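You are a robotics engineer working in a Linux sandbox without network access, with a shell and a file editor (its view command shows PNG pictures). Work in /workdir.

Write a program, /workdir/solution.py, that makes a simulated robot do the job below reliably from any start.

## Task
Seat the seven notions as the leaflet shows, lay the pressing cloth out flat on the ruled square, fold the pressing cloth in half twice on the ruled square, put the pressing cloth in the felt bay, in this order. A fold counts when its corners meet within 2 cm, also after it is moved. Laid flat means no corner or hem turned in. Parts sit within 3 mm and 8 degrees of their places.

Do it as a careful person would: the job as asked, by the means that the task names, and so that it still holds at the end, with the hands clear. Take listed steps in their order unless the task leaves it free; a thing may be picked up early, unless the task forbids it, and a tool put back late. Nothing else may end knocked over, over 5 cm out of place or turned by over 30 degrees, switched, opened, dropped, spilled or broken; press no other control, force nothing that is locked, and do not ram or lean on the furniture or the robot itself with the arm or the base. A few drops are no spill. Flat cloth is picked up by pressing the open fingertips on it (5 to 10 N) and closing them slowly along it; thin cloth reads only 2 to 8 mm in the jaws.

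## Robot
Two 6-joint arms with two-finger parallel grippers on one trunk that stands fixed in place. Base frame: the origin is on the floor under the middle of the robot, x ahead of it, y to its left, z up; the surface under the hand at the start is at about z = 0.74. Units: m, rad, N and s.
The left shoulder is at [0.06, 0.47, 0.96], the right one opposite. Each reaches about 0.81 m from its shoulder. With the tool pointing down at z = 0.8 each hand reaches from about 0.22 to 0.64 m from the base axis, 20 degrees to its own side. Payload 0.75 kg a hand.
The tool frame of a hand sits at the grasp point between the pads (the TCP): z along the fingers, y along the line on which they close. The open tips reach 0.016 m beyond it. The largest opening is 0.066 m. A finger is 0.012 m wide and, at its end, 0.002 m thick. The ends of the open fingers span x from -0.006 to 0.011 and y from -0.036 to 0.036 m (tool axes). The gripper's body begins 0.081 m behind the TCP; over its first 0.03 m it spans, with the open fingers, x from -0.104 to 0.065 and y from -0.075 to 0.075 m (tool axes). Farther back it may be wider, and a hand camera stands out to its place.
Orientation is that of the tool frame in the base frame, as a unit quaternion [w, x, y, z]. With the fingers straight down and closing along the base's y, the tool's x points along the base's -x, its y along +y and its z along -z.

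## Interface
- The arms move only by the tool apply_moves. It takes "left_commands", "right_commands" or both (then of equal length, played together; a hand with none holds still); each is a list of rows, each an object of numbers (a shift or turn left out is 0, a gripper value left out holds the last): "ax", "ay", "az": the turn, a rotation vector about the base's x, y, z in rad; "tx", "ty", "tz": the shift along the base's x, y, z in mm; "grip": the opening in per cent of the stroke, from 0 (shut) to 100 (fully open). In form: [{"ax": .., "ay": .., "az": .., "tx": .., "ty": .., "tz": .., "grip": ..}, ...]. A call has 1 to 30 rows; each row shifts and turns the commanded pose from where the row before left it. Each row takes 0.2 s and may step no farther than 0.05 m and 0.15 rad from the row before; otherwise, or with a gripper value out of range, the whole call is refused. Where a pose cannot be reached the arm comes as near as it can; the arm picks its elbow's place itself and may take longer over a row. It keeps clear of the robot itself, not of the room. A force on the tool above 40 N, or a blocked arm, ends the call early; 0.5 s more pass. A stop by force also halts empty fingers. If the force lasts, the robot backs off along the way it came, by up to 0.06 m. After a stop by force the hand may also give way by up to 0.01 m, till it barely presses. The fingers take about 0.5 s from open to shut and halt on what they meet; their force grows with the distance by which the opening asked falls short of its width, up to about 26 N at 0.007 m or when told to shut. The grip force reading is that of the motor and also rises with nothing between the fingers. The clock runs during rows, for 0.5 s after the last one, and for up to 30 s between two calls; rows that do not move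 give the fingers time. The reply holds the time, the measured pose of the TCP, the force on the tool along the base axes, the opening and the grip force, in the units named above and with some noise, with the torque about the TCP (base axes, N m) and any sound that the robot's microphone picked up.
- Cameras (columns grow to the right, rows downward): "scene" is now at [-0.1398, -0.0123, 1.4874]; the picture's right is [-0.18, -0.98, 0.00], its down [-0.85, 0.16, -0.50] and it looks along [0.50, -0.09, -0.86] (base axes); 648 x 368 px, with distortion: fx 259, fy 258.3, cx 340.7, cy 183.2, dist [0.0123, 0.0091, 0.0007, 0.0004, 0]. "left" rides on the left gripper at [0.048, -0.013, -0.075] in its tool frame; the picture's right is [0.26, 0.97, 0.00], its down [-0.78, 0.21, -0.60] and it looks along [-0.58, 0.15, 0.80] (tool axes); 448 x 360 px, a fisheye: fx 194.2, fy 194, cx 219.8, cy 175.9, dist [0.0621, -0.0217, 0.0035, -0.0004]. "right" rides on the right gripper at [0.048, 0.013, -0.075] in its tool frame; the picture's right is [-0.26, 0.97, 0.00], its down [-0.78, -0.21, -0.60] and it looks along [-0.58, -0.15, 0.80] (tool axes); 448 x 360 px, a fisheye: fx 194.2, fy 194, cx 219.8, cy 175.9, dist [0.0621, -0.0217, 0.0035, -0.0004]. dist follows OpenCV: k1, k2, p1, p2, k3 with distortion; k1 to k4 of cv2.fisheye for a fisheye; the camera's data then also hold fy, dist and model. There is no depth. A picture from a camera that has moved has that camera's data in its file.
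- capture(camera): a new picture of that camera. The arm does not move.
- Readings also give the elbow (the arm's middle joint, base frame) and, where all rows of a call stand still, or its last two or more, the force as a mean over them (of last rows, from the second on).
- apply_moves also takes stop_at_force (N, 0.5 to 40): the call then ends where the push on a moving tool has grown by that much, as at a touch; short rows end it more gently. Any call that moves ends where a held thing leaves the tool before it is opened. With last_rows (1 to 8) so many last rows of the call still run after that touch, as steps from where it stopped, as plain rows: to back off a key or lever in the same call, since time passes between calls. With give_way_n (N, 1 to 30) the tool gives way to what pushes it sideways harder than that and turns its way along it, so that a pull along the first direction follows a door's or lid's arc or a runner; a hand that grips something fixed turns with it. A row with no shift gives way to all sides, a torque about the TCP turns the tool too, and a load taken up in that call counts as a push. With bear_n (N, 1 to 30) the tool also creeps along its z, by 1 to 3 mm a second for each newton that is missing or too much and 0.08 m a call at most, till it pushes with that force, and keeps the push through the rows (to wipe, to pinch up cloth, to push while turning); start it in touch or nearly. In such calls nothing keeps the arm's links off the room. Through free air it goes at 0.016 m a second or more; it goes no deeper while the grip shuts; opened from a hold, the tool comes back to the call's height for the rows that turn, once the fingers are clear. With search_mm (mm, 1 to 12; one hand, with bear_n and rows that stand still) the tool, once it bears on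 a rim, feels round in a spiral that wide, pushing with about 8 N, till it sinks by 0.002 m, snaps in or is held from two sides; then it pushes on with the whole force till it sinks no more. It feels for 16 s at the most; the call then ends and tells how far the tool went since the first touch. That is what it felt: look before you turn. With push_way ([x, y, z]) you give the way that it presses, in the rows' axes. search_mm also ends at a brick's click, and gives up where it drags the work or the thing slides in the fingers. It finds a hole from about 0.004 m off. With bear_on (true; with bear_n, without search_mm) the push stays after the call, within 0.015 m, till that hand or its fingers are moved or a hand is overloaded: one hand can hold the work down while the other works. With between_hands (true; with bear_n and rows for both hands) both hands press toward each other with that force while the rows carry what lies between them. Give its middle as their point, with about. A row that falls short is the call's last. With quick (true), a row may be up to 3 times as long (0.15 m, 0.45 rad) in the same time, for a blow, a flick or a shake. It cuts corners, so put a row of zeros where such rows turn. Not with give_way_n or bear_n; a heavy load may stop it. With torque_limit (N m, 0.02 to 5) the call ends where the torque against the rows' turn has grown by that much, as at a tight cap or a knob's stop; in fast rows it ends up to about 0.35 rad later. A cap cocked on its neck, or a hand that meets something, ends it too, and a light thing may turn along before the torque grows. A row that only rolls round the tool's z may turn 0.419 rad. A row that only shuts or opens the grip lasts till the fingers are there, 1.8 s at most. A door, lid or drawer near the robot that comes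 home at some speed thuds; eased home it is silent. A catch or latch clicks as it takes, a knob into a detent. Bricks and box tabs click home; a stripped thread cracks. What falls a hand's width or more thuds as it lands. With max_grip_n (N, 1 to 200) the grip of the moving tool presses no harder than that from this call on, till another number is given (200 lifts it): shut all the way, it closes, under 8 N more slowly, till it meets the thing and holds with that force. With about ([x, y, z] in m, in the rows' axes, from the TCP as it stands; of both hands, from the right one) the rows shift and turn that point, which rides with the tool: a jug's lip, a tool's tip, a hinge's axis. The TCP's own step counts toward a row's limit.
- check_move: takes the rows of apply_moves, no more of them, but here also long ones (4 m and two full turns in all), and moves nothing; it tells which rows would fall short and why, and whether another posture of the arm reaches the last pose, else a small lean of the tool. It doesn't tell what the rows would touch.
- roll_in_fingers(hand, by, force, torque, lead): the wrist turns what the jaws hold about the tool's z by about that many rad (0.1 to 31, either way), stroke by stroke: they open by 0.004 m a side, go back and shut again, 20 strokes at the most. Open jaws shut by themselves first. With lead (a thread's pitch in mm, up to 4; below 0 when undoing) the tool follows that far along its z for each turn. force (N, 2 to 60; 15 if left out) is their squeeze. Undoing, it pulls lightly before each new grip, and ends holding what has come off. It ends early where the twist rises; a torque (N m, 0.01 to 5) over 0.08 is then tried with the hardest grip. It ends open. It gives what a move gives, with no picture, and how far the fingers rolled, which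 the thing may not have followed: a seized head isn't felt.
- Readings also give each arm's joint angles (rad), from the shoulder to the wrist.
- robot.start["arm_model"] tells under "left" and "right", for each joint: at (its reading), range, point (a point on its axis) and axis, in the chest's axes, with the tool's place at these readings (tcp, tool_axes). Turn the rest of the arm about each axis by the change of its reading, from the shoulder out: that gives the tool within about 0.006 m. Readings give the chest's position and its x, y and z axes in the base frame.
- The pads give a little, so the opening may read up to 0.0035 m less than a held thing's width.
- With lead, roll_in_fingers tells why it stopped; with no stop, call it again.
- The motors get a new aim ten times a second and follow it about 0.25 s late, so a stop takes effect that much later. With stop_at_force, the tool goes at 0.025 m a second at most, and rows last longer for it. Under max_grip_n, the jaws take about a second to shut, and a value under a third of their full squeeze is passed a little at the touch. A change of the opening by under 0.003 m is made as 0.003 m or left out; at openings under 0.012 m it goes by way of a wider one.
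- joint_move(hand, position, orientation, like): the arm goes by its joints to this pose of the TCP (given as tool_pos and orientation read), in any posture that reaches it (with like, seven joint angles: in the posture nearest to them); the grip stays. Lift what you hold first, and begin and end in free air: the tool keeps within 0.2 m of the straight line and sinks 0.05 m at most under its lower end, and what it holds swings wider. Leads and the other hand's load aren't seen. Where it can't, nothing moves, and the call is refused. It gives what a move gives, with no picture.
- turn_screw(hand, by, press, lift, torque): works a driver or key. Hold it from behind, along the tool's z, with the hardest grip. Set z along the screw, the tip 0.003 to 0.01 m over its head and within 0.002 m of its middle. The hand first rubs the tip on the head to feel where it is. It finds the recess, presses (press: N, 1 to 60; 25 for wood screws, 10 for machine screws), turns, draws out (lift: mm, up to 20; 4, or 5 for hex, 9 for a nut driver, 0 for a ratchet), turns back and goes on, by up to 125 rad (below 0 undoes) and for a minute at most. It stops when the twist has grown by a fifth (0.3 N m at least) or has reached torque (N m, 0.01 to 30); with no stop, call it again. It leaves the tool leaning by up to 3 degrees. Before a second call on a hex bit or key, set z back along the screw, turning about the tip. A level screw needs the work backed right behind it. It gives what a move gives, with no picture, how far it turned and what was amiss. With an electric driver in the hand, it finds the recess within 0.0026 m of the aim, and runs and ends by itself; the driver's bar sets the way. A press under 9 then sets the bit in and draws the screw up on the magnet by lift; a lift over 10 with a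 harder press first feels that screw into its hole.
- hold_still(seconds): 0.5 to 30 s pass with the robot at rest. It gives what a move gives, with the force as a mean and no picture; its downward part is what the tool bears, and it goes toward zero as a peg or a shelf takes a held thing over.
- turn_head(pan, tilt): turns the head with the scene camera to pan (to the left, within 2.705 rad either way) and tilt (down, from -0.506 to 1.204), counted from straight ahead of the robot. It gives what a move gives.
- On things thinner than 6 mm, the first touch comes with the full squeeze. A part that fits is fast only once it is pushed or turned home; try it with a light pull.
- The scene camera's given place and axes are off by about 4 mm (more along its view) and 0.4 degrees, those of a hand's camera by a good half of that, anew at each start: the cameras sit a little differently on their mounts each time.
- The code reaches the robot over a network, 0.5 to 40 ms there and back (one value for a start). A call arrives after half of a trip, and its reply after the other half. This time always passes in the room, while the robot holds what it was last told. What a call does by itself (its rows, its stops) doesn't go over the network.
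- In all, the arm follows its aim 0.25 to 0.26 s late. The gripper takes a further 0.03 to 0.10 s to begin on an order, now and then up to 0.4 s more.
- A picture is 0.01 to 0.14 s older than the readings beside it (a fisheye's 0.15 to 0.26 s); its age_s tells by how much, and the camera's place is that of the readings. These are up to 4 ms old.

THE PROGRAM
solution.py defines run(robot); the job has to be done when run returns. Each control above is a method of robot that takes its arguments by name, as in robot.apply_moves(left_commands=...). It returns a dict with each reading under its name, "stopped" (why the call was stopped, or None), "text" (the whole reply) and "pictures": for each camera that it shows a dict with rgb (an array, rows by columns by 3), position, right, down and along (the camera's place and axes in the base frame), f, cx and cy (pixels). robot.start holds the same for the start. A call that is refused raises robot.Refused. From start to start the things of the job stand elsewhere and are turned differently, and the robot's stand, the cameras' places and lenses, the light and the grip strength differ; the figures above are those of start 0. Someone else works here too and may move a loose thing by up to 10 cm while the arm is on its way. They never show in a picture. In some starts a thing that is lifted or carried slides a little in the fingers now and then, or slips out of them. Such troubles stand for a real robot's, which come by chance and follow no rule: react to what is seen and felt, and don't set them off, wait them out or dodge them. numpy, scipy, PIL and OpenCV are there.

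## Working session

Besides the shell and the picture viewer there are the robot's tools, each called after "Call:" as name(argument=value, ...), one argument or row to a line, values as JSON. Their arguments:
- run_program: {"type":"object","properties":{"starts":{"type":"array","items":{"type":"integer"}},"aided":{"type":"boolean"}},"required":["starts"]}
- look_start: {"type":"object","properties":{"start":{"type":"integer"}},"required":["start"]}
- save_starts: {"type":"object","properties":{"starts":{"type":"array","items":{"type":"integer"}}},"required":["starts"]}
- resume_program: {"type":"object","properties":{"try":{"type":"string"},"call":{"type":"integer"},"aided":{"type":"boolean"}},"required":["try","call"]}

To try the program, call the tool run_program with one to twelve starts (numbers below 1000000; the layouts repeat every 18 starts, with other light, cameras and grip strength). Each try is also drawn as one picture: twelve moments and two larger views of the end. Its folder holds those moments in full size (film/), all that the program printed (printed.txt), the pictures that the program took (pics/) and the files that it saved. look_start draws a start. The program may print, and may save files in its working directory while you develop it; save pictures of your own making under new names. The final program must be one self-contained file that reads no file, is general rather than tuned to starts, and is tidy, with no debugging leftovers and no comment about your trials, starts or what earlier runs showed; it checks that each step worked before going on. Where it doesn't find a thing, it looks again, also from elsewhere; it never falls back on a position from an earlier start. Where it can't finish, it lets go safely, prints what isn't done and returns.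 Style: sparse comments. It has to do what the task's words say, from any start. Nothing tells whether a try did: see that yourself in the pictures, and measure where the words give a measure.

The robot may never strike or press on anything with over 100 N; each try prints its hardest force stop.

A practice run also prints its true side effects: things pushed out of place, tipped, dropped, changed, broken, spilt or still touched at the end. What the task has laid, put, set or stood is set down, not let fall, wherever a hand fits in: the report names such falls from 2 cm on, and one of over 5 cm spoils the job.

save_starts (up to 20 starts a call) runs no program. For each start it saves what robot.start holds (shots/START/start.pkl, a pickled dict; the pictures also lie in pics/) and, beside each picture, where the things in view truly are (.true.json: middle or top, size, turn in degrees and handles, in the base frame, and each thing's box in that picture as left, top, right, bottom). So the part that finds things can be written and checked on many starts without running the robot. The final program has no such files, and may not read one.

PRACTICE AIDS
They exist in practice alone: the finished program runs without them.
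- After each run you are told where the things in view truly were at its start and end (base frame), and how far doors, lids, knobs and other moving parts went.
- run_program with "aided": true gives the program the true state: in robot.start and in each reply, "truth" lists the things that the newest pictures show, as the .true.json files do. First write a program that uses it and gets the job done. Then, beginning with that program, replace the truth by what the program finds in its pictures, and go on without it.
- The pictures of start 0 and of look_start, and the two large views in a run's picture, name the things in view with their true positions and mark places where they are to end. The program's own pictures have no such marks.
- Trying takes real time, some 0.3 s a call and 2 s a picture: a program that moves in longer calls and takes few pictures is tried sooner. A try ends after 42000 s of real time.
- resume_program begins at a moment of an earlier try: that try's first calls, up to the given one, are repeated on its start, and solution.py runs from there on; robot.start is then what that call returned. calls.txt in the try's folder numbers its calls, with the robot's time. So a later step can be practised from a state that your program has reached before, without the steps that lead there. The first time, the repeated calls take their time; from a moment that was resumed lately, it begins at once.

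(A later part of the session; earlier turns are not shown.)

Call:
run_program(
  starts=[54,55,56,57,58,59,60,61,62,63,64,65],
  aided=true,
)

```text
start 54: the program ran to its end; ended at 1129 s after 693 calls; force stops 0; side effects: none; picture: runs/194_start54/film.png
truly, at the start (base frame, m): blue cotton reel middle [0.363, 0.155, 0.764], turned 179.0 degrees; red cotton reel middle [0.37, 0.352, 0.764], turned -89.0 degrees; black cotton reel middle [0.392, 0.268, 0.764], turned 78.0 degrees; tailors thimble middle [0.297, 0.219, 0.755], turned 163.0 degrees; round tape measure middle [0.281, 0.357, 0.755], turned 74.0 degrees; little pincushion middle [0.293, 0.271, 0.763], turned -150.0 degrees; chalk pen middle [0.311, 0.174, 0.776], turned 47.0 degrees; pressing cloth middle [0.52, 0.341, 0.756], its own corners [[0.473, 0.446, 0.741], [0.46, 0.3, 0.74], [0.578, 0.287, 0.741], [0.589, 0.436, 0.741]], 30% lying open; ruled square top [0.4, -0.08, 0.74], turned -90.0 degrees; felt bay top [0.475, -0.415, 0.748], turned -90.0 degrees; pink notions tray middle [0.323, 0.255, 0.746], turned -89.0 degrees; patched orange t-shirt middle [0.756, 0.321, 0.778], its own corners (two of the hem, then the upper outer ends) [[0.786, 0.298, 0.745], [0.728, 0.309, 0.745], [0.661, 0.288, 0.745], [0.806, 0.364, 0.745]], the middle of its top edge [0.721, 0.325, 0.804], 17% lying open; mending basket middle [0.745, 0.315, 0.767], turned -90.0 degrees; leaflet middle [0.691, -0.06, 0.873], turned -84.0 degrees; wooden fitting tray middle [0.41, -0.415, 0.758], turned -90.0 degrees
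truly, at the end (base frame, m): blue cotton reel middle [0.319, -0.326, 0.768], turned 137.0 degrees; red cotton reel middle [0.32, -0.386, 0.768], turned -147.0 degrees; black cotton reel middle [0.32, -0.446, 0.768], turned 32.0 degrees; tailors thimble middle [0.319, -0.507, 0.759], turned 48.0 degrees; round tape measure middle [0.26, -0.337, 0.759], turned -89.0 degrees; little pincushion middle [0.26, -0.422, 0.767], turned 147.0 degrees; chalk pen middle [0.261, -0.501, 0.78], turned -34.0 degrees; pressing cloth middle [0.46, -0.411, 0.751], its own corners [[0.532, -0.331, 0.756], [0.529, -0.337, 0.749], [0.524, -0.339, 0.755], [0.523, -0.336, 0.754]], 27% lying open; ruled square top [0.4, -0.08, 0.74], turned -90.0 degrees; felt bay top [0.473, -0.416, 0.748], turned -90.0 degrees; wooden fitting tray middle [0.408, -0.416, 0.758], turned -90.0 degrees; pink notions tray middle [0.323, 0.255, 0.746], turned -89.0 degrees
477 seated 0.3 | 563 flat 1.0 | 585 f1 [3, 9] | 597 turn [2, 9] | 649 f2 [9] | 651 q [9] | 665 q [12] | 693 stowed [11]

start 55: the program ran to its end; ended at 913 s after 623 calls; force stops 0; side effects: none; picture: runs/194_start55/film.png
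truly, at the start (base frame, m): blue cotton reel middle [0.292, 0.122, 0.764], turned 109.0 degrees; red cotton reel middle [0.392, 0.318, 0.764], turned -97.0 degrees; black cotton reel middle [0.354, 0.274, 0.764], turned 96.0 degrees; tailors thimble middle [0.338, 0.137, 0.755], turned -102.0 degrees; round tape measure middle [0.301, 0.314, 0.755], turned -97.0 degrees; little pincushion middle [0.29, 0.23, 0.763], turned -97.0 degrees; chalk pen middle [0.244, 0.203, 0.776], turned -31.0 degrees; pressing cloth middle [0.52, 0.291, 0.756], its own corners [[0.473, 0.396, 0.741], [0.46, 0.25, 0.74], [0.578, 0.237, 0.741], [0.589, 0.386, 0.741]], 30% lying open; ruled square top [0.4, -0.13, 0.74], turned -90.0 degrees; felt bay top [0.475, -0.465, 0.748], turned -90.0 degrees; pink notions tray middle [0.33, 0.23, 0.746], turned -97.0 degrees; leaflet middle [0.694, -0.098, 0.873], turned -96.0 degrees
truly, at the end (base frame, m): blue cotton reel middle [0.321, -0.374, 0.768], turned 29.0 degrees; red cotton reel middle [0.321, -0.436, 0.768], turned 105.0 degrees; black cotton reel middle [0.321, -0.495, 0.768], turned -27.0 degrees; tailors thimble middle [0.32, -0.555, 0.759], turned 141.0 degrees; round tape measure middle [0.263, -0.385, 0.759], turned -91.0 degrees; little pincushion middle [0.262, -0.47, 0.767], turned 155.0 degrees; chalk pen middle [0.262, -0.549, 0.78], turned -121.0 degrees; pressing cloth middle [0.402, -0.145, 0.742], its own corners [[0.542, 0.003, 0.75], [0.265, 0.009, 0.755], [0.255, -0.273, 0.741], [0.549, -0.285, 0.741]], 92% lying open; ruled square top [0.4, -0.13, 0.74], turned -90.0 degrees; felt bay top [0.474, -0.465, 0.748], turned -90.0 degrees; wooden fitting tray middle [0.409, -0.465, 0.758], turned -90.0 degrees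; pink notions tray middle [0.33, 0.23, 0.746], turned -97.0 degrees; folded blue t-shirt middle [0.705, -0.52, 0.771], turned -89.0 degrees
516 seated 0.3 | 619 flat NO 0.92

start 56: the program ran to its end; ended at 1169 s after 731 calls; force stops 0; side effects: none; picture: runs/194_start56/film.png
truly, at the start (base frame, m): blue cotton reel middle [0.504, 0.128, 0.76], turned -159.0 degrees; red cotton reel middle [0.417, 0.139, 0.764], turned 53.0 degrees; black cotton reel middle [0.287, 0.176, 0.764], turned 87.0 degrees; tailors thimble middle [0.336, 0.159, 0.755], turned -97.0 degrees; round tape measure middle [0.391, 0.29, 0.755], turned 160.0 degrees; little pincushion middle [0.298, 0.286, 0.763], turned 33.0 degrees; chalk pen middle [0.301, 0.13, 0.776], turned -168.0 degrees; pressing cloth middle [0.57, 0.291, 0.756], its own corners [[0.523, 0.396, 0.741], [0.51, 0.25, 0.74], [0.628, 0.237, 0.741], [0.639, 0.386, 0.741]], 30% lying open; ruled square top [0.45, -0.13, 0.74], turned -90.0 degrees; felt bay top [0.525, -0.465, 0.748], turned -90.0 degrees; pink notions tray middle [0.362, 0.234, 0.746], turned -92.0 degrees; wooden fitting tray middle [0.46, -0.465, 0.758], turned -90.0 degrees; leaflet middle [0.804, -0.168, 0.873], turned -88.0 degrees
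truly, at the end (base frame, m): blue cotton reel middle [0.367, -0.377, 0.768], turned 126.0 degrees; red cotton reel middle [0.367, -0.437, 0.768], turned -54.0 degrees; black cotton reel middle [0.367, -0.496, 0.768], turned -19.0 degrees; tailors thimble middle [0.368, -0.558, 0.759], turned 96.0 degrees; round tape measure middle [0.307, -0.387, 0.759], turned -91.0 degrees; little pincushion middle [0.309, -0.473, 0.767], turned -55.0 degrees; chalk pen middle [0.309, -0.552, 0.78], turned 103.0 degrees; pressing cloth middle [0.514, -0.456, 0.751], its own corners [[0.586, -0.384, 0.753], [0.582, -0.388, 0.749], [0.589, -0.394, 0.756], [0.595, -0.389, 0.756]], 28% lying open; ruled square top [0.45, -0.13, 0.74], turned -90.0 degrees; felt bay top [0.521, -0.465, 0.748], turned -90.0 degrees; wooden fitting tray middle [0.456, -0.466, 0.758], turned -90.0 degrees; pink notions tray middle [0.361, 0.234, 0.746], turned -92.0 degrees
511 seated 0.3 | 604 flat 0.96 | 626 f1 [3, 12] | 637 turn [4, 12] | 691 f2 [13] | 693 q [13] | 707 q [13] | 731 stowed [14]

start 57: the program ran to its end; ended at 1218 s after 771 calls; force stops 0; side effects: none; picture: runs/194_start57/film.png
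truly, at the start (base frame, m): blue cotton reel middle [0.334, 0.115, 0.764], turned -46.0 degrees; red cotton reel middle [0.315, 0.236, 0.764], turned -20.0 degrees; black cotton reel middle [0.345, 0.179, 0.764], turned -22.0 degrees; tailors thimble middle [0.392, 0.263, 0.755], turned -48.0 degrees; round tape measure middle [0.455, 0.065, 0.751], turned -150.0 degrees; little pincushion middle [0.266, 0.125, 0.763], turned 104.0 degrees; chalk pen middle [0.252, 0.062, 0.776], turned -48.0 degrees; pressing cloth middle [0.52, 0.241, 0.756], its own corners [[0.473, 0.346, 0.741], [0.46, 0.2, 0.74], [0.578, 0.187, 0.741], [0.589, 0.336, 0.741]], 30% lying open; ruled square top [0.4, -0.18, 0.74], turned -90.0 degrees; felt bay top [0.475, -0.515, 0.748], turned -90.0 degrees; pink notions tray middle [0.312, 0.165, 0.746], turned -90.0 degrees; leaflet middle [0.701, -0.163, 0.873], turned -93.0 degrees; wooden fitting tray middle [0.41, -0.515, 0.758], turned -90.0 degrees
truly, at the end (base frame, m): blue cotton reel middle [0.319, -0.426, 0.768], turned -113.0 degrees; red cotton reel middle [0.319, -0.485, 0.768], turned -139.0 degrees; black cotton reel middle [0.319, -0.545, 0.768], turned -144.0 degrees; tailors thimble middle [0.318, -0.605, 0.759], turned 180.0 degrees; round tape measure middle [0.26, -0.435, 0.759], turned -88.0 degrees; little pincushion middle [0.26, -0.52, 0.767], turned 27.0 degrees; chalk pen middle [0.26, -0.6, 0.78], turned -149.0 degrees; pressing cloth middle [0.468, -0.517, 0.753], its own corners [[0.545, -0.44, 0.757], [0.541, -0.452, 0.749], [0.537, -0.451, 0.756], [0.535, -0.45, 0.756]], 26% lying open; ruled square top [0.4, -0.18, 0.74], turned -90.0 degrees; felt bay top [0.472, -0.515, 0.748], turned -90.0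 degrees; wooden fitting tray middle [0.407, -0.515, 0.758], turned -90.0 degrees; pink notions tray middle [0.31, 0.163, 0.746], turned -90.0 degrees
499 seated 0.3 | 590 flat 0.99 | 611 f1 [20, 29] | 623 turn [19, 29] | 669 f2 NO [18, 33] | 681 f2 NO [18, 32] | 733 f2 [22] | 735 q [22] | 747 q [20] | 771 stowed [14]

start 58: the program ran to its end; ended at 1217 s after 789 calls; force stops 0; side effects: none; picture: runs/194_start58/film.png
truly, at the start (base frame, m): blue cotton reel middle [0.434, 0.161, 0.764], turned 82.0 degrees; red cotton reel middle [0.382, 0.104, 0.764], turned 111.0 degrees; black cotton reel middle [0.446, 0.226, 0.764], turned 150.0 degrees; tailors thimble middle [0.295, 0.111, 0.755], turned 57.0 degrees; round tape measure middle [0.352, 0.318, 0.755], turned 94.0 degrees; little pincushion middle [0.322, 0.226, 0.763], turned 37.0 degrees; chalk pen middle [0.349, 0.177, 0.776], turned -177.0 degrees; pressing cloth middle [0.57, 0.291, 0.756], its own corners [[0.523, 0.396, 0.741], [0.51, 0.25, 0.74], [0.628, 0.237, 0.741], [0.639, 0.386, 0.741]], 30% lying open; ruled square top [0.45, -0.13, 0.74], turned -90.0 degrees; felt bay top [0.525, -0.465, 0.748], turned -90.0 degrees; pink notions tray middle [0.375, 0.215, 0.746], turned -90.0 degrees
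truly, at the end (base frame, m): blue cotton reel middle [0.365, -0.378, 0.768], turned 17.0 degrees; red cotton reel middle [0.365, -0.437, 0.768], turned 3.0 degrees; black cotton reel middle [0.366, -0.497, 0.768], turned 24.0 degrees; tailors thimble middle [0.368, -0.558, 0.759], turned -45.0 degrees; round tape measure middle [0.306, -0.388, 0.759], turned -90.0 degrees; little pincushion middle [0.307, -0.473, 0.767], turned -42.0 degrees; chalk pen middle [0.308, -0.553, 0.78], turned 88.0 degrees; pressing cloth middle [0.521, -0.469, 0.752], its own corners [[0.595, -0.403, 0.749], [0.594, -0.418, 0.748], [0.591, -0.393, 0.752], [0.599, -0.395, 0.751]], 29% lying open; ruled square top [0.45, -0.13, 0.74], turned -90.0 degrees; felt bay top [0.519, -0.465, 0.748], turned -89.0 degrees; wooden fitting tray middle [0.454, -0.466, 0.758], turned -89.0 degrees; pink notions tray middle [0.375, 0.215, 0.746], turned -90.0 degrees
580 seated 0.3 | 662 flat 1.0 | 684 f1 [15, 18] | 696 turn [15, 17] | 750 f2 [25] | 752 q [25] | 764 q [24] | 789 stowed [25]

start 59: the program ran to its end; ended at 1254 s after 795 calls; force stops 0; side effects: none; picture: runs/194_start59/film.png
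truly, at the start (base frame, m): blue cotton reel middle [0.321, 0.177, 0.764], turned 115.0 degrees; red cotton reel middle [0.451, 0.204, 0.76], turned -140.0 degrees; black cotton reel middle [0.346, 0.337, 0.764], turned -41.0 degrees; tailors thimble middle [0.394, 0.249, 0.755], turned -153.0 degrees; round tape measure middle [0.272, 0.31, 0.755], turned -87.0 degrees; little pincushion middle [0.252, 0.217, 0.763], turned -31.0 degrees; chalk pen middle [0.322, 0.259, 0.776], turned -27.0 degrees; pressing cloth middle [0.52, 0.341, 0.756], its own corners [[0.473, 0.446, 0.741], [0.46, 0.3, 0.74], [0.578, 0.287, 0.741], [0.589, 0.436, 0.741]], 30% lying open; ruled square top [0.4, -0.08, 0.74], turned -90.0 degrees; felt bay top [0.475, -0.415, 0.748], turned -90.0 degrees; pink notions tray middle [0.316, 0.232, 0.746], turned -87.0 degrees; patched orange t-shirt middle [0.756, 0.321, 0.778], its own corners (two of the hem, then the upper outer ends) [[0.786, 0.298, 0.745], [0.728, 0.309, 0.745], [0.661, 0.288, 0.745], [0.806, 0.364, 0.745]], the middle of its top edge [0.721, 0.325, 0.804], 17% lying open; mending basket middle [0.745, 0.315, 0.767], turned -90.0 degrees
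truly, at the end (base frame, m): blue cotton reel middle [0.318, -0.326, 0.768], turned 67.0 degrees; red cotton reel middle [0.318, -0.386, 0.768], turned 90.0 degrees; black cotton reel middle [0.318, -0.446, 0.768], turned -164.0 degrees; tailors thimble middle [0.318, -0.506, 0.759], turned 104.0 degrees; round tape measure middle [0.258, -0.336, 0.759], turned -89.0 degrees; little pincushion middle [0.258, -0.421, 0.767], turned -82.0 degrees; chalk pen middle [0.259, -0.501, 0.78], turned -123.0 degrees; pressing cloth middle [0.462, -0.42, 0.751], its own corners [[0.534, -0.344, 0.755], [0.532, -0.349, 0.749], [0.526, -0.363, 0.77], [0.535, -0.349, 0.756]], 27% lying open; ruled square top [0.4, -0.08, 0.74], turned -90.0 degrees; felt bay top [0.471, -0.415, 0.748], turned -90.0 degrees; wooden fitting tray middle [0.406, -0.415, 0.758], turned -90.0 degrees; pink notions tray middle [0.318, 0.232, 0.746], turned -87.0 degrees; folded blue t-shirt middle [0.705, -0.47, 0.771], turned -89.0 degrees
552 seated 0.3 | 666 flat 0.96 | 689 f1 [1, 8] | 701 turn [0, 8] | 754 f2 [27] | 756 q [27] | 770 q [27] | 795 stowed [25]

start 60: the program ran to its end; ended at 1097 s after 688 calls; force stops 0; side effects: none; picture: runs/194_start60/film.png
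truly, at the start (base frame, m): blue cotton reel middle [0.438, 0.187, 0.76], turned -99.0 degrees; red cotton reel middle [0.347, 0.37, 0.764], turned 47.0 degrees; black cotton reel middle [0.375, 0.297, 0.764], turned -90.0 degrees; tailors thimble middle [0.299, 0.167, 0.755], turned -105.0 degrees; round tape measure middle [0.279, 0.324, 0.755], turned -69.0 degrees; little pincushion middle [0.313, 0.25, 0.763], turned -54.0 degrees; chalk pen middle [0.242, 0.157, 0.776], turned -7.0 degrees; pressing cloth middle [0.519, 0.341, 0.756], its own corners [[0.473, 0.446, 0.741], [0.46, 0.3, 0.74], [0.577, 0.287, 0.741], [0.589, 0.436, 0.741]], 30% lying open; ruled square top [0.4, -0.08, 0.74], turned -90.0 degrees; felt bay top [0.475, -0.415, 0.748], turned -90.0 degrees; pink notions tray middle [0.325, 0.265, 0.746], turned -90.0 degrees
truly, at the end (base frame, m): blue cotton reel middle [0.321, -0.325, 0.768], turned -168.0 degrees; red cotton reel middle [0.322, -0.385, 0.768], turned -3.0 degrees; black cotton reel middle [0.321, -0.446, 0.768], turned 145.0 degrees; tailors thimble middle [0.321, -0.505, 0.759], turned 131.0 degrees; round tape measure middle [0.262, -0.336, 0.759], turned -89.0 degrees; little pincushion middle [0.262, -0.42, 0.767], turned -123.0 degrees; chalk pen middle [0.262, -0.5, 0.78], turned -80.0 degrees; pressing cloth middle [0.47, -0.408, 0.751], its own corners [[0.549, -0.338, 0.753], [0.549, -0.344, 0.749], [0.538, -0.343, 0.755], [0.541, -0.34, 0.753]], 27% lying open; ruled square top [0.4, -0.08, 0.74], turned -90.0 degrees; felt bay top [0.474, -0.415, 0.748], turned -90.0 degrees; wooden fitting tray middle [0.409, -0.415, 0.758], turned -90.0 degrees; pink notions tray middle [0.325, 0.267, 0.746], turned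 -89.0 degrees
478 seated 0.3 | 562 flat 1.0 | 584 f1 [5, 10] | 595 turn [6, 10] | 648 f2 [12] | 650 q [12] | 664 q [14] | 688 stowed [12]

start 61: the program ran to its end; ended at 1160 s after 734 calls; force stops 0; side effects: none; picture: runs/194_start61/film.png
truly, at the start (base frame, m): blue cotton reel middle [0.395, 0.175, 0.764], turned -127.0 degrees; red cotton reel middle [0.454, 0.154, 0.76], turned 123.0 degrees; black cotton reel middle [0.283, 0.157, 0.764], turned -37.0 degrees; tailors thimble middle [0.269, 0.211, 0.755], turned -139.0 degrees; round tape measure middle [0.269, 0.373, 0.755], turned -46.0 degrees; little pincushion middle [0.379, 0.358, 0.763], turned 43.0 degrees; chalk pen middle [0.339, 0.217, 0.776], turned 12.0 degrees; pressing cloth middle [0.52, 0.341, 0.756], its own corners [[0.473, 0.446, 0.741], [0.46, 0.3, 0.74], [0.578, 0.287, 0.741], [0.589, 0.436, 0.741]], 30% lying open; ruled square top [0.4, -0.08, 0.74], turned -90.0 degrees; felt bay top [0.475, -0.415, 0.748], turned -90.0 degrees; pink notions tray middle [0.325, 0.265, 0.746], turned -90.0 degrees; patched orange t-shirt middle [0.756, 0.321, 0.778], its own corners (two of the hem, then the upper outer ends) [[0.786, 0.298, 0.745], [0.728, 0.309, 0.745], [0.661, 0.288, 0.745], [0.806, 0.364, 0.745]], the middle of its top edge [0.721, 0.325, 0.804], 17% lying open; mending basket middle [0.745, 0.315, 0.767], turned -90.0 degrees
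truly, at the end (base frame, m): blue cotton reel middle [0.32, -0.324, 0.768], turned 175.0 degrees; red cotton reel middle [0.32, -0.384, 0.768], turned 6.0 degrees; black cotton reel middle [0.32, -0.444, 0.768], turned -61.0 degrees; tailors thimble middle [0.319, -0.505, 0.759], turned 123.0 degrees; round tape measure middle [0.261, -0.335, 0.759], turned -89.0 degrees; little pincushion middle [0.261, -0.42, 0.767], turned -58.0 degrees; chalk pen middle [0.261, -0.499, 0.78], turned -79.0 degrees; pressing cloth middle [0.464, -0.425, 0.752], its own corners [[0.52, -0.343, 0.752], [0.533, -0.353, 0.749], [0.535, -0.354, 0.751], [0.53, -0.356, 0.75]], 27% lying open; ruled square top [0.4, -0.08, 0.74], turned -90.0 degrees; felt bay top [0.473, -0.415, 0.748], turned -90.0 degrees; wooden fitting tray middle [0.408, -0.415, 0.758], turned -90.0 degrees; pink notions tray middle [0.325, 0.265, 0.746], turned -90.0 degrees; folded blue t-shirt middle [0.705, -0.47, 0.771], turned -89.0 degrees
491 seated 0.3 | 607 flat 0.99 | 627 f1 [14, 25] | 639 turn [14, 22] | 694 f2 [22] | 696 q [22] | 710 q [20] | 734 stowed [18]

start 62: the program ran to its end; ended at 713 s after 417 calls; force stops 0; side effects: none; picture: runs/194_start62/film.png
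truly, at the start (base frame, m): blue cotton reel middle [0.348, 0.258, 0.764], turned 149.0 degrees; red cotton reel middle [0.293, 0.188, 0.764], turned -59.0 degrees; black cotton reel middle [0.379, 0.058, 0.764], turned 38.0 degrees; tailors thimble middle [0.23, 0.088, 0.755], turned 109.0 degrees; round tape measure middle [0.383, 0.192, 0.755], turned -9.0 degrees; little pincushion middle [0.337, 0.126, 0.763], turned 24.0 degrees; chalk pen middle [0.23, 0.179, 0.776], turned 42.0 degrees; pressing cloth middle [0.52, 0.241, 0.756], its own corners [[0.473, 0.346, 0.741], [0.46, 0.2, 0.74], [0.578, 0.187, 0.741], [0.589, 0.336, 0.741]], 30% lying open; ruled square top [0.4, -0.18, 0.74], turned -90.0 degrees; felt bay top [0.475, -0.515, 0.748], turned -90.0 degrees; pink notions tray middle [0.312, 0.165, 0.746], turned -94.0 degrees; patched orange t-shirt middle [0.756, 0.221, 0.778], its own corners (two of the hem, then the upper outer ends) [[0.786, 0.198, 0.745], [0.728, 0.209, 0.745], [0.661, 0.188, 0.745], [0.806, 0.264, 0.745]], the middle of its top edge [0.721, 0.225, 0.804], 17% lying open; leaflet middle [0.74, -0.183, 0.873], turned -93.0 degrees; mending basket middle [0.745, 0.215, 0.767], turned -90.0 degrees
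truly, at the end (base frame, m): blue cotton reel middle [0.319, -0.426, 0.768], turned 71.0 degrees; red cotton reel middle [0.32, -0.487, 0.768], turned -165.0 degrees; black cotton reel middle [0.32, -0.546, 0.768], turned -70.0 degrees; tailors thimble middle [0.32, -0.606, 0.759], turned 117.0 degrees; round tape measure middle [0.383, 0.192, 0.755], turned -9.0 degrees; little pincushion middle [0.337, 0.126, 0.763], turned 24.0 degrees; chalk pen middle [0.23, 0.179, 0.776], turned 42.0 degrees; pressing cloth middle [0.52, 0.241, 0.756], its own corners [[0.473, 0.346, 0.741], [0.46, 0.2, 0.74], [0.578, 0.187, 0.741], [0.589, 0.336, 0.741]], 30% lying open; ruled square top [0.4, -0.18, 0.74], turned -90.0 degrees; felt bay top [0.473, -0.515, 0.748], turned -90.0 degrees; wooden fitting tray middle [0.408, -0.516, 0.758], turned -90.0 degrees; pink notions tray middle [0.312, 0.165, 0.746], turned -94.0 degrees

start 63: the program ran to its end; ended at 1302 s after 818 calls; force stops 0; side effects: none; picture: runs/194_start63/film.png
truly, at the start (base frame, m): blue cotton reel middle [0.303, 0.128, 0.764], turned -158.0 degrees; red cotton reel middle [0.288, 0.179, 0.764], turned -172.0 degrees; black cotton reel middle [0.456, 0.111, 0.76], turned 163.0 degrees; tailors thimble middle [0.356, 0.145, 0.755], turned -172.0 degrees; round tape measure middle [0.292, 0.275, 0.755], turned 129.0 degrees; little pincushion middle [0.381, 0.22, 0.763], turned 144.0 degrees; chalk pen middle [0.242, 0.127, 0.776], turned -17.0 degrees; pressing cloth middle [0.519, 0.291, 0.756], its own corners [[0.473, 0.396, 0.741], [0.46, 0.25, 0.74], [0.578, 0.237, 0.741], [0.589, 0.386, 0.741]], 30% lying open; ruled square top [0.4, -0.13, 0.74], turned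 -90.0 degrees; felt bay top [0.475, -0.465, 0.748], turned -90.0 degrees; pink notions tray middle [0.31, 0.209, 0.746], turned -92.0 degrees; leaflet middle [0.715, -0.148, 0.873], turned -90.0 degrees
truly, at the end (base frame, m): blue cotton reel middle [0.317, -0.375, 0.768], turned 151.0 degrees; red cotton reel middle [0.317, -0.435, 0.768], turned -168.0 degrees; black cotton reel middle [0.317, -0.495, 0.768], turned 39.0 degrees; tailors thimble middle [0.317, -0.556, 0.759], turned 71.0 degrees; round tape measure middle [0.257, -0.386, 0.759], turned -90.0 degrees; little pincushion middle [0.258, -0.47, 0.767], turned 63.0 degrees; chalk pen middle [0.258, -0.55, 0.78], turned -102.0 degrees; pressing cloth middle [0.456, -0.462, 0.751], its own corners [[0.528, -0.384, 0.75], [0.527, -0.391, 0.749], [0.524, -0.395, 0.754], [0.521, -0.388, 0.754]], 26% lying open; ruled square top [0.4, -0.13, 0.74], turned -90.0 degrees; felt bay top [0.47, -0.465, 0.748], turned -90.0 degrees; wooden fitting tray middle [0.405, -0.465, 0.758], turned -90.0 degrees; pink notions tray middle [0.31, 0.209, 0.746], turned -92.0 degrees
524 seated 0.3 | 668 flat 0.98 | 690 f1 [1, 2] | 700 turn [1, 2] | 752 f2 [12] | 754 q [12] | 767 q [7] | 791 q [8] | 818 stowed [12]

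start 64: the program ran to its end; ended at 1124 s after 705 calls; force stops 0; side effects: none; picture: runs/194_start64/film.png
truly, at the start (base frame, m): blue cotton reel middle [0.401, 0.105, 0.764], turned 25.0 degrees; red cotton reel middle [0.39, 0.325, 0.764], turned -132.0 degrees; black cotton reel middle [0.377, 0.234, 0.764], turned 136.0 degrees; tailors thimble middle [0.45, 0.154, 0.751], turned 45.0 degrees; round tape measure middle [0.3, 0.322, 0.755], turned -104.0 degrees; little pincushion middle [0.253, 0.23, 0.763], turned -157.0 degrees; chalk pen middle [0.323, 0.27, 0.776], turned -146.0 degrees; pressing cloth middle [0.52, 0.291, 0.756], its own corners [[0.473, 0.396, 0.741], [0.46, 0.25, 0.74], [0.578, 0.237, 0.741], [0.589, 0.386, 0.741]], 30% lying open; ruled square top [0.4, -0.13, 0.74], turned -90.0 degrees; felt bay top [0.475, -0.465, 0.748], turned -90.0 degrees; pink notions tray middle [0.325, 0.215, 0.746], turned -90.0 degrees; patched orange t-shirt middle [0.756, 0.271, 0.778], its own corners (two of the hem, then the upper outer ends) [[0.786, 0.248, 0.745], [0.728, 0.259, 0.745], [0.661, 0.238, 0.745], [0.806, 0.314, 0.745]], the middle of its top edge [0.721, 0.275, 0.804], 17% lying open; mending basket middle [0.745, 0.265, 0.767], turned -90.0 degrees; leaflet middle [0.731, -0.124, 0.873], turned -82.0 degrees
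truly, at the end (base frame, m): blue cotton reel middle [0.32, -0.376, 0.768], turned -18.0 degrees; red cotton reel middle [0.321, -0.436, 0.768], turned 94.0 degrees; black cotton reel middle [0.32, -0.495, 0.768], turned 93.0 degrees; tailors thimble middle [0.319, -0.556, 0.759], turned -74.0 degrees; round tape measure middle [0.261, -0.385, 0.759], turned -89.0 degrees; little pincushion middle [0.261, -0.471, 0.767], turned 134.0 degrees; chalk pen middle [0.261, -0.55, 0.78], turned 109.0 degrees; pressing cloth middle [0.473, -0.473, 0.752], its own corners [[0.547, -0.4, 0.752], [0.541, -0.401, 0.749], [0.55, -0.408, 0.754], [0.551, -0.404, 0.753]], 28% lying open; ruled square top [0.4, -0.13, 0.74], turned -90.0 degrees; felt bay top [0.473, -0.466, 0.748], turned -90.0 degrees; wooden fitting tray middle [0.408, -0.466, 0.758], turned -90.0 degrees; pink notions tray middle [0.326, 0.215, 0.746], turned -90.0 degrees; folded blue t-shirt middle [0.705, -0.52, 0.771], turned -89.0 degrees
499 seated 0.3 | 581 flat 1.0 | 603 f1 [3, 8] | 613 turn [3, 9] | 667 f2 [8] | 669 q [8] | 681 q [8] | 705 stowed [12]

start 65: the program ran to its end; ended at 880 s after 581 calls; force stops 0; side effects: none; picture: runs/194_start65/film.png
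truly, at the start (base frame, m): blue cotton reel middle [0.467, 0.17, 0.764], turned -87.0 degrees; red cotton reel middle [0.444, 0.345, 0.764], turned 172.0 degrees; black cotton reel middle [0.424, 0.226, 0.764], turned -81.0 degrees; tailors thimble middle [0.491, 0.253, 0.755], turned -68.0 degrees; round tape measure middle [0.346, 0.371, 0.755], turned 33.0 degrees; little pincushion middle [0.397, 0.175, 0.763], turned 92.0 degrees; chalk pen middle [0.521, 0.198, 0.772], turned 148.0 degrees; pressing cloth middle [0.619, 0.341, 0.756], its own corners [[0.573, 0.446, 0.741], [0.56, 0.3, 0.74], [0.677, 0.287, 0.741], [0.689, 0.436, 0.741]], 30% lying open; ruled square top [0.5, -0.08, 0.74], turned -90.0 degrees; felt bay top [0.575, -0.415, 0.748], turned -90.0 degrees; pink notions tray middle [0.412, 0.264, 0.746], turned -87.0 degrees; wooden fitting tray middle [0.51, -0.415, 0.758], turned -90.0 degrees
truly, at the end (base frame, m): blue cotton reel middle [0.418, -0.324, 0.768], turned -160.0 degrees; red cotton reel middle [0.418, -0.384, 0.768], turned 36.0 degrees; black cotton reel middle [0.417, -0.444, 0.768], turned 147.0 degrees; tailors thimble middle [0.418, -0.504, 0.759], turned 161.0 degrees; round tape measure middle [0.359, -0.334, 0.759], turned -90.0 degrees; little pincushion middle [0.359, -0.418, 0.767], turned 30.0 degrees; chalk pen middle [0.359, -0.499, 0.78], turned 52.0 degrees; pressing cloth middle [0.484, -0.084, 0.743], its own corners [[0.322, -0.182, 0.741], [0.581, -0.169, 0.741], [0.628, 0.054, 0.741], [0.351, 0.058, 0.741]], 83% lying open; ruled square top [0.5, -0.08, 0.74], turned -90.0 degrees; felt bay top [0.571, -0.414, 0.748], turned -90.0 degrees; wooden fitting tray middle [0.506, -0.414, 0.758], turned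 -90.0 degrees; pink notions tray middle [0.412, 0.265, 0.746], turned -88.0 degrees
500 seated 0.3 | 577 flat NO 0.83
```

```bash
cd /workdir; cat runs/194_start62/log.txt | cut -c1-200 | tail -8; python3 t_flat.py 194; python3 t_diag.py 194 | cut -c1-130; ./lg.sh 194 65 seated 16 160; ./lg.sh 194 55 seated 28 160
```

```text
416 put_down None [65.8, 66.1]
Not done: seating the notions, folding the cloth and stowing it (the tape measure could not be seated).
194 54 563 [294,297,296,298] diag [425,413] z [7,14,1,1] top 14  20/361 sw 9/116
194 55 619 [277,282,294,288] diag [398,409] z [10,15,1,1] top 15  14/270 sw 25/278 sw 10/112
194 56 604 [288,287,296,293] diag [412,412] z [10,16,1,1] top 16  21/343 sw 9/80
194 57 590 [293,296,293,297] diag [424,410] z [9,14,1,1] top 14  21/347 sw
194 58 662 [292,291,294,294] diag [420,408] z [13,15,1,1] top 15  19/356 sw 8/79
194 59 666 [286,284,297,292] diag [407,413] z [12,13,1,1] top 13  sq 17/177 sw 19/197 sw 11/132
194 60 562 [289,297,294,290] diag [418,410] z [13,15,1,2] top 15  18/277 sw 9/116
194 61 607 [293,293,296,292] diag [417,413] z [13,14,1,1] top 14  sq 17/242 sw 12/158 sw 11/147
194 63 668 [287,290,296,297] diag [413,414] z [1,15,1,1] top 15  20/234 sw 14/182 sw 12/121 sw 12/158 11/78 sw 12/161
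194 64 581 [294,296,296,297] diag [421,416] z [13,14,1,1] top 14  19/377 sw 9/119
194 65 577 [259,228,277,242] diag [386,323] z [1,1,1,1] top 21  sq
194 54 sides [294,297,296,298] diag [425,413] z [7,14,1,1] f1 [4,4] [1,3] [298,297] end [[-3,-6,-7],[-8,-8,-1],[-9,-5,-2]]
194 56 sides [288,287,296,293] diag [412,412] z [10,16,1,1] f1 [2,0] [-3,-2] [299,297] end [[-4,-4,-4],[3,-10,3],[9,-5,3]]
194 57 sides [293,296,293,297] diag [424,410] z [9,14,1,1] f1 [6,19] [22,19] [299,299] end [[-4,-12,-8],[-8,-11,-1],[-10,-10,-1]]
194 58 sides [292,291,294,294] diag [420,408] z [13,15,1,1] f1 [3,11] [13,13] [297,299] end [[-1,-15,-1],[-4,10,3],[4,8,2]]
194 59 sides [286,284,297,292] diag [407,413] z [12,13,1,1] f1 [3,2] [0,-1] [298,295] end [[-2,-5,-6],[-8,-19,15],[1,-5,1]]
194 60 sides [289,297,294,290] diag [418,410] z [13,15,1,2] f1 [0,0] [2,5] [292,297] end [[0,-6,-4],[-11,-5,2],[-8,-2,0]]
194 61 sides [293,293,296,292] diag [417,413] z [13,14,1,1] f1 [-20,15] [-1,14] [297,296] end [[13,-10,-3],[15,-11,-1],[10,-13,-2]
194 63 sides [287,290,296,297] diag [413,414] z [1,15,1,1] f1 [1,1] [2,-1] [299,297] end [[-1,-7,-1],[-4,-11,4],[-7,-4,4]]
194 64 sides [294,296,296,297] diag [421,416] z [13,14,1,1] f1 [4,4] [2,3] [299,298] end [[-6,-1,-3],[3,-8,2],[4,-4,1]]
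 500 t 706.3 seated
 [[73,526,1],[60,380,0],[177,367,1],[189,516,1]] top 49 []
509 shift_cloth None [0.0,24.8]
520 shift_cloth None [0.0,0.0]
523 choose_pair ([([84,122],(0,1),0.23),([-91,145],(0,0),0.24)],([0.,0.,0.])) [0.0,0.0]
534 pinch right [-85. 122. 2.] yaw 107 lean 19 drift [-1. 1. 19.] w 0.002 True
547 pinch left [26. 87. 2.] yaw -61 lean 23 drift [-3. 3. 9.] w 0.002 True
547 take_two_corners True [2.0,2.0]
553 lay_out True [2.0,2.0]
 diags seen [387,376] true [386. 323.] [259. 228. 277. 242.]
574 square_up True [0.0,0.0]
 diags seen [377,369] true [386. 323.] [259. 228. 277. 242.]
577 square_up False [0.0,0.0]
 577 t 873.1 flat
 [[-178,-102,1],[81,-89,1],[128,134,1],[-149,138,1]] top 21 []
 area 0.835 0.99 4 [([-147,136],-2),([-147,-124],-7),([132,-106],5),([130,131],3)]
 516 t 702.2 seated
 [[73,526,1],[60,380,0],[178,367,1],[189,516,1]] top 49 []
525 shift_cloth None [0.0,24.7]
535 shift_cloth None [0.0,0.0]
538 choose_pair ([([-45,172],(0,0),0.34),([116,115],(0,1),0.31)],([0.,0.,0.])) [0.0,0.0]
547 pinch right [ 87. 100. 1.] yaw 89 lean 11 drift [ 1. 5. 16.] w 0.0019 True
559 pinch left [-29. 154. 0.] yaw -84 lean 0 drift [-2. 1. 17.] w 0.0015 True
559 take_two_corners True [1.5,1.9]
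564 lay_out True [1.5,1.9]
 diags seen [404,399] true [420. 391.] [280. 278. 294. 295.]
578 square_up False [0.0,0.0]
581 close_look ([-118,133],14,270) [66.0,0.0]
594 sweep_out None [13.1,0.0]
 diags seen [385,422] true [403. 399.] [274. 276. 296. 289.]
597 square_up False [13.1,0.0]
600 close_look ([-136,149],25,278) [66.0,0.0]
613 sweep_out None [12.9,0.0]
 diags seen [379,416] true [398. 409.] [277. 282. 294. 288.]
616 square_up False [12.9,0.0]
619 close_look ([-137,143],10,112) [66.0,0.0]
 619 t 904.0 flat
 [[142,133,10],[-135,139,15],[-145,-143,1],[149,-155,1]] top 15 []
 area 0.89 1.0 10 [([-140,146],14),([-143,-137],0),([147,-155],4),([137,118],-9)]
Not done: folding the cloth and stowing it (dev limit).
```

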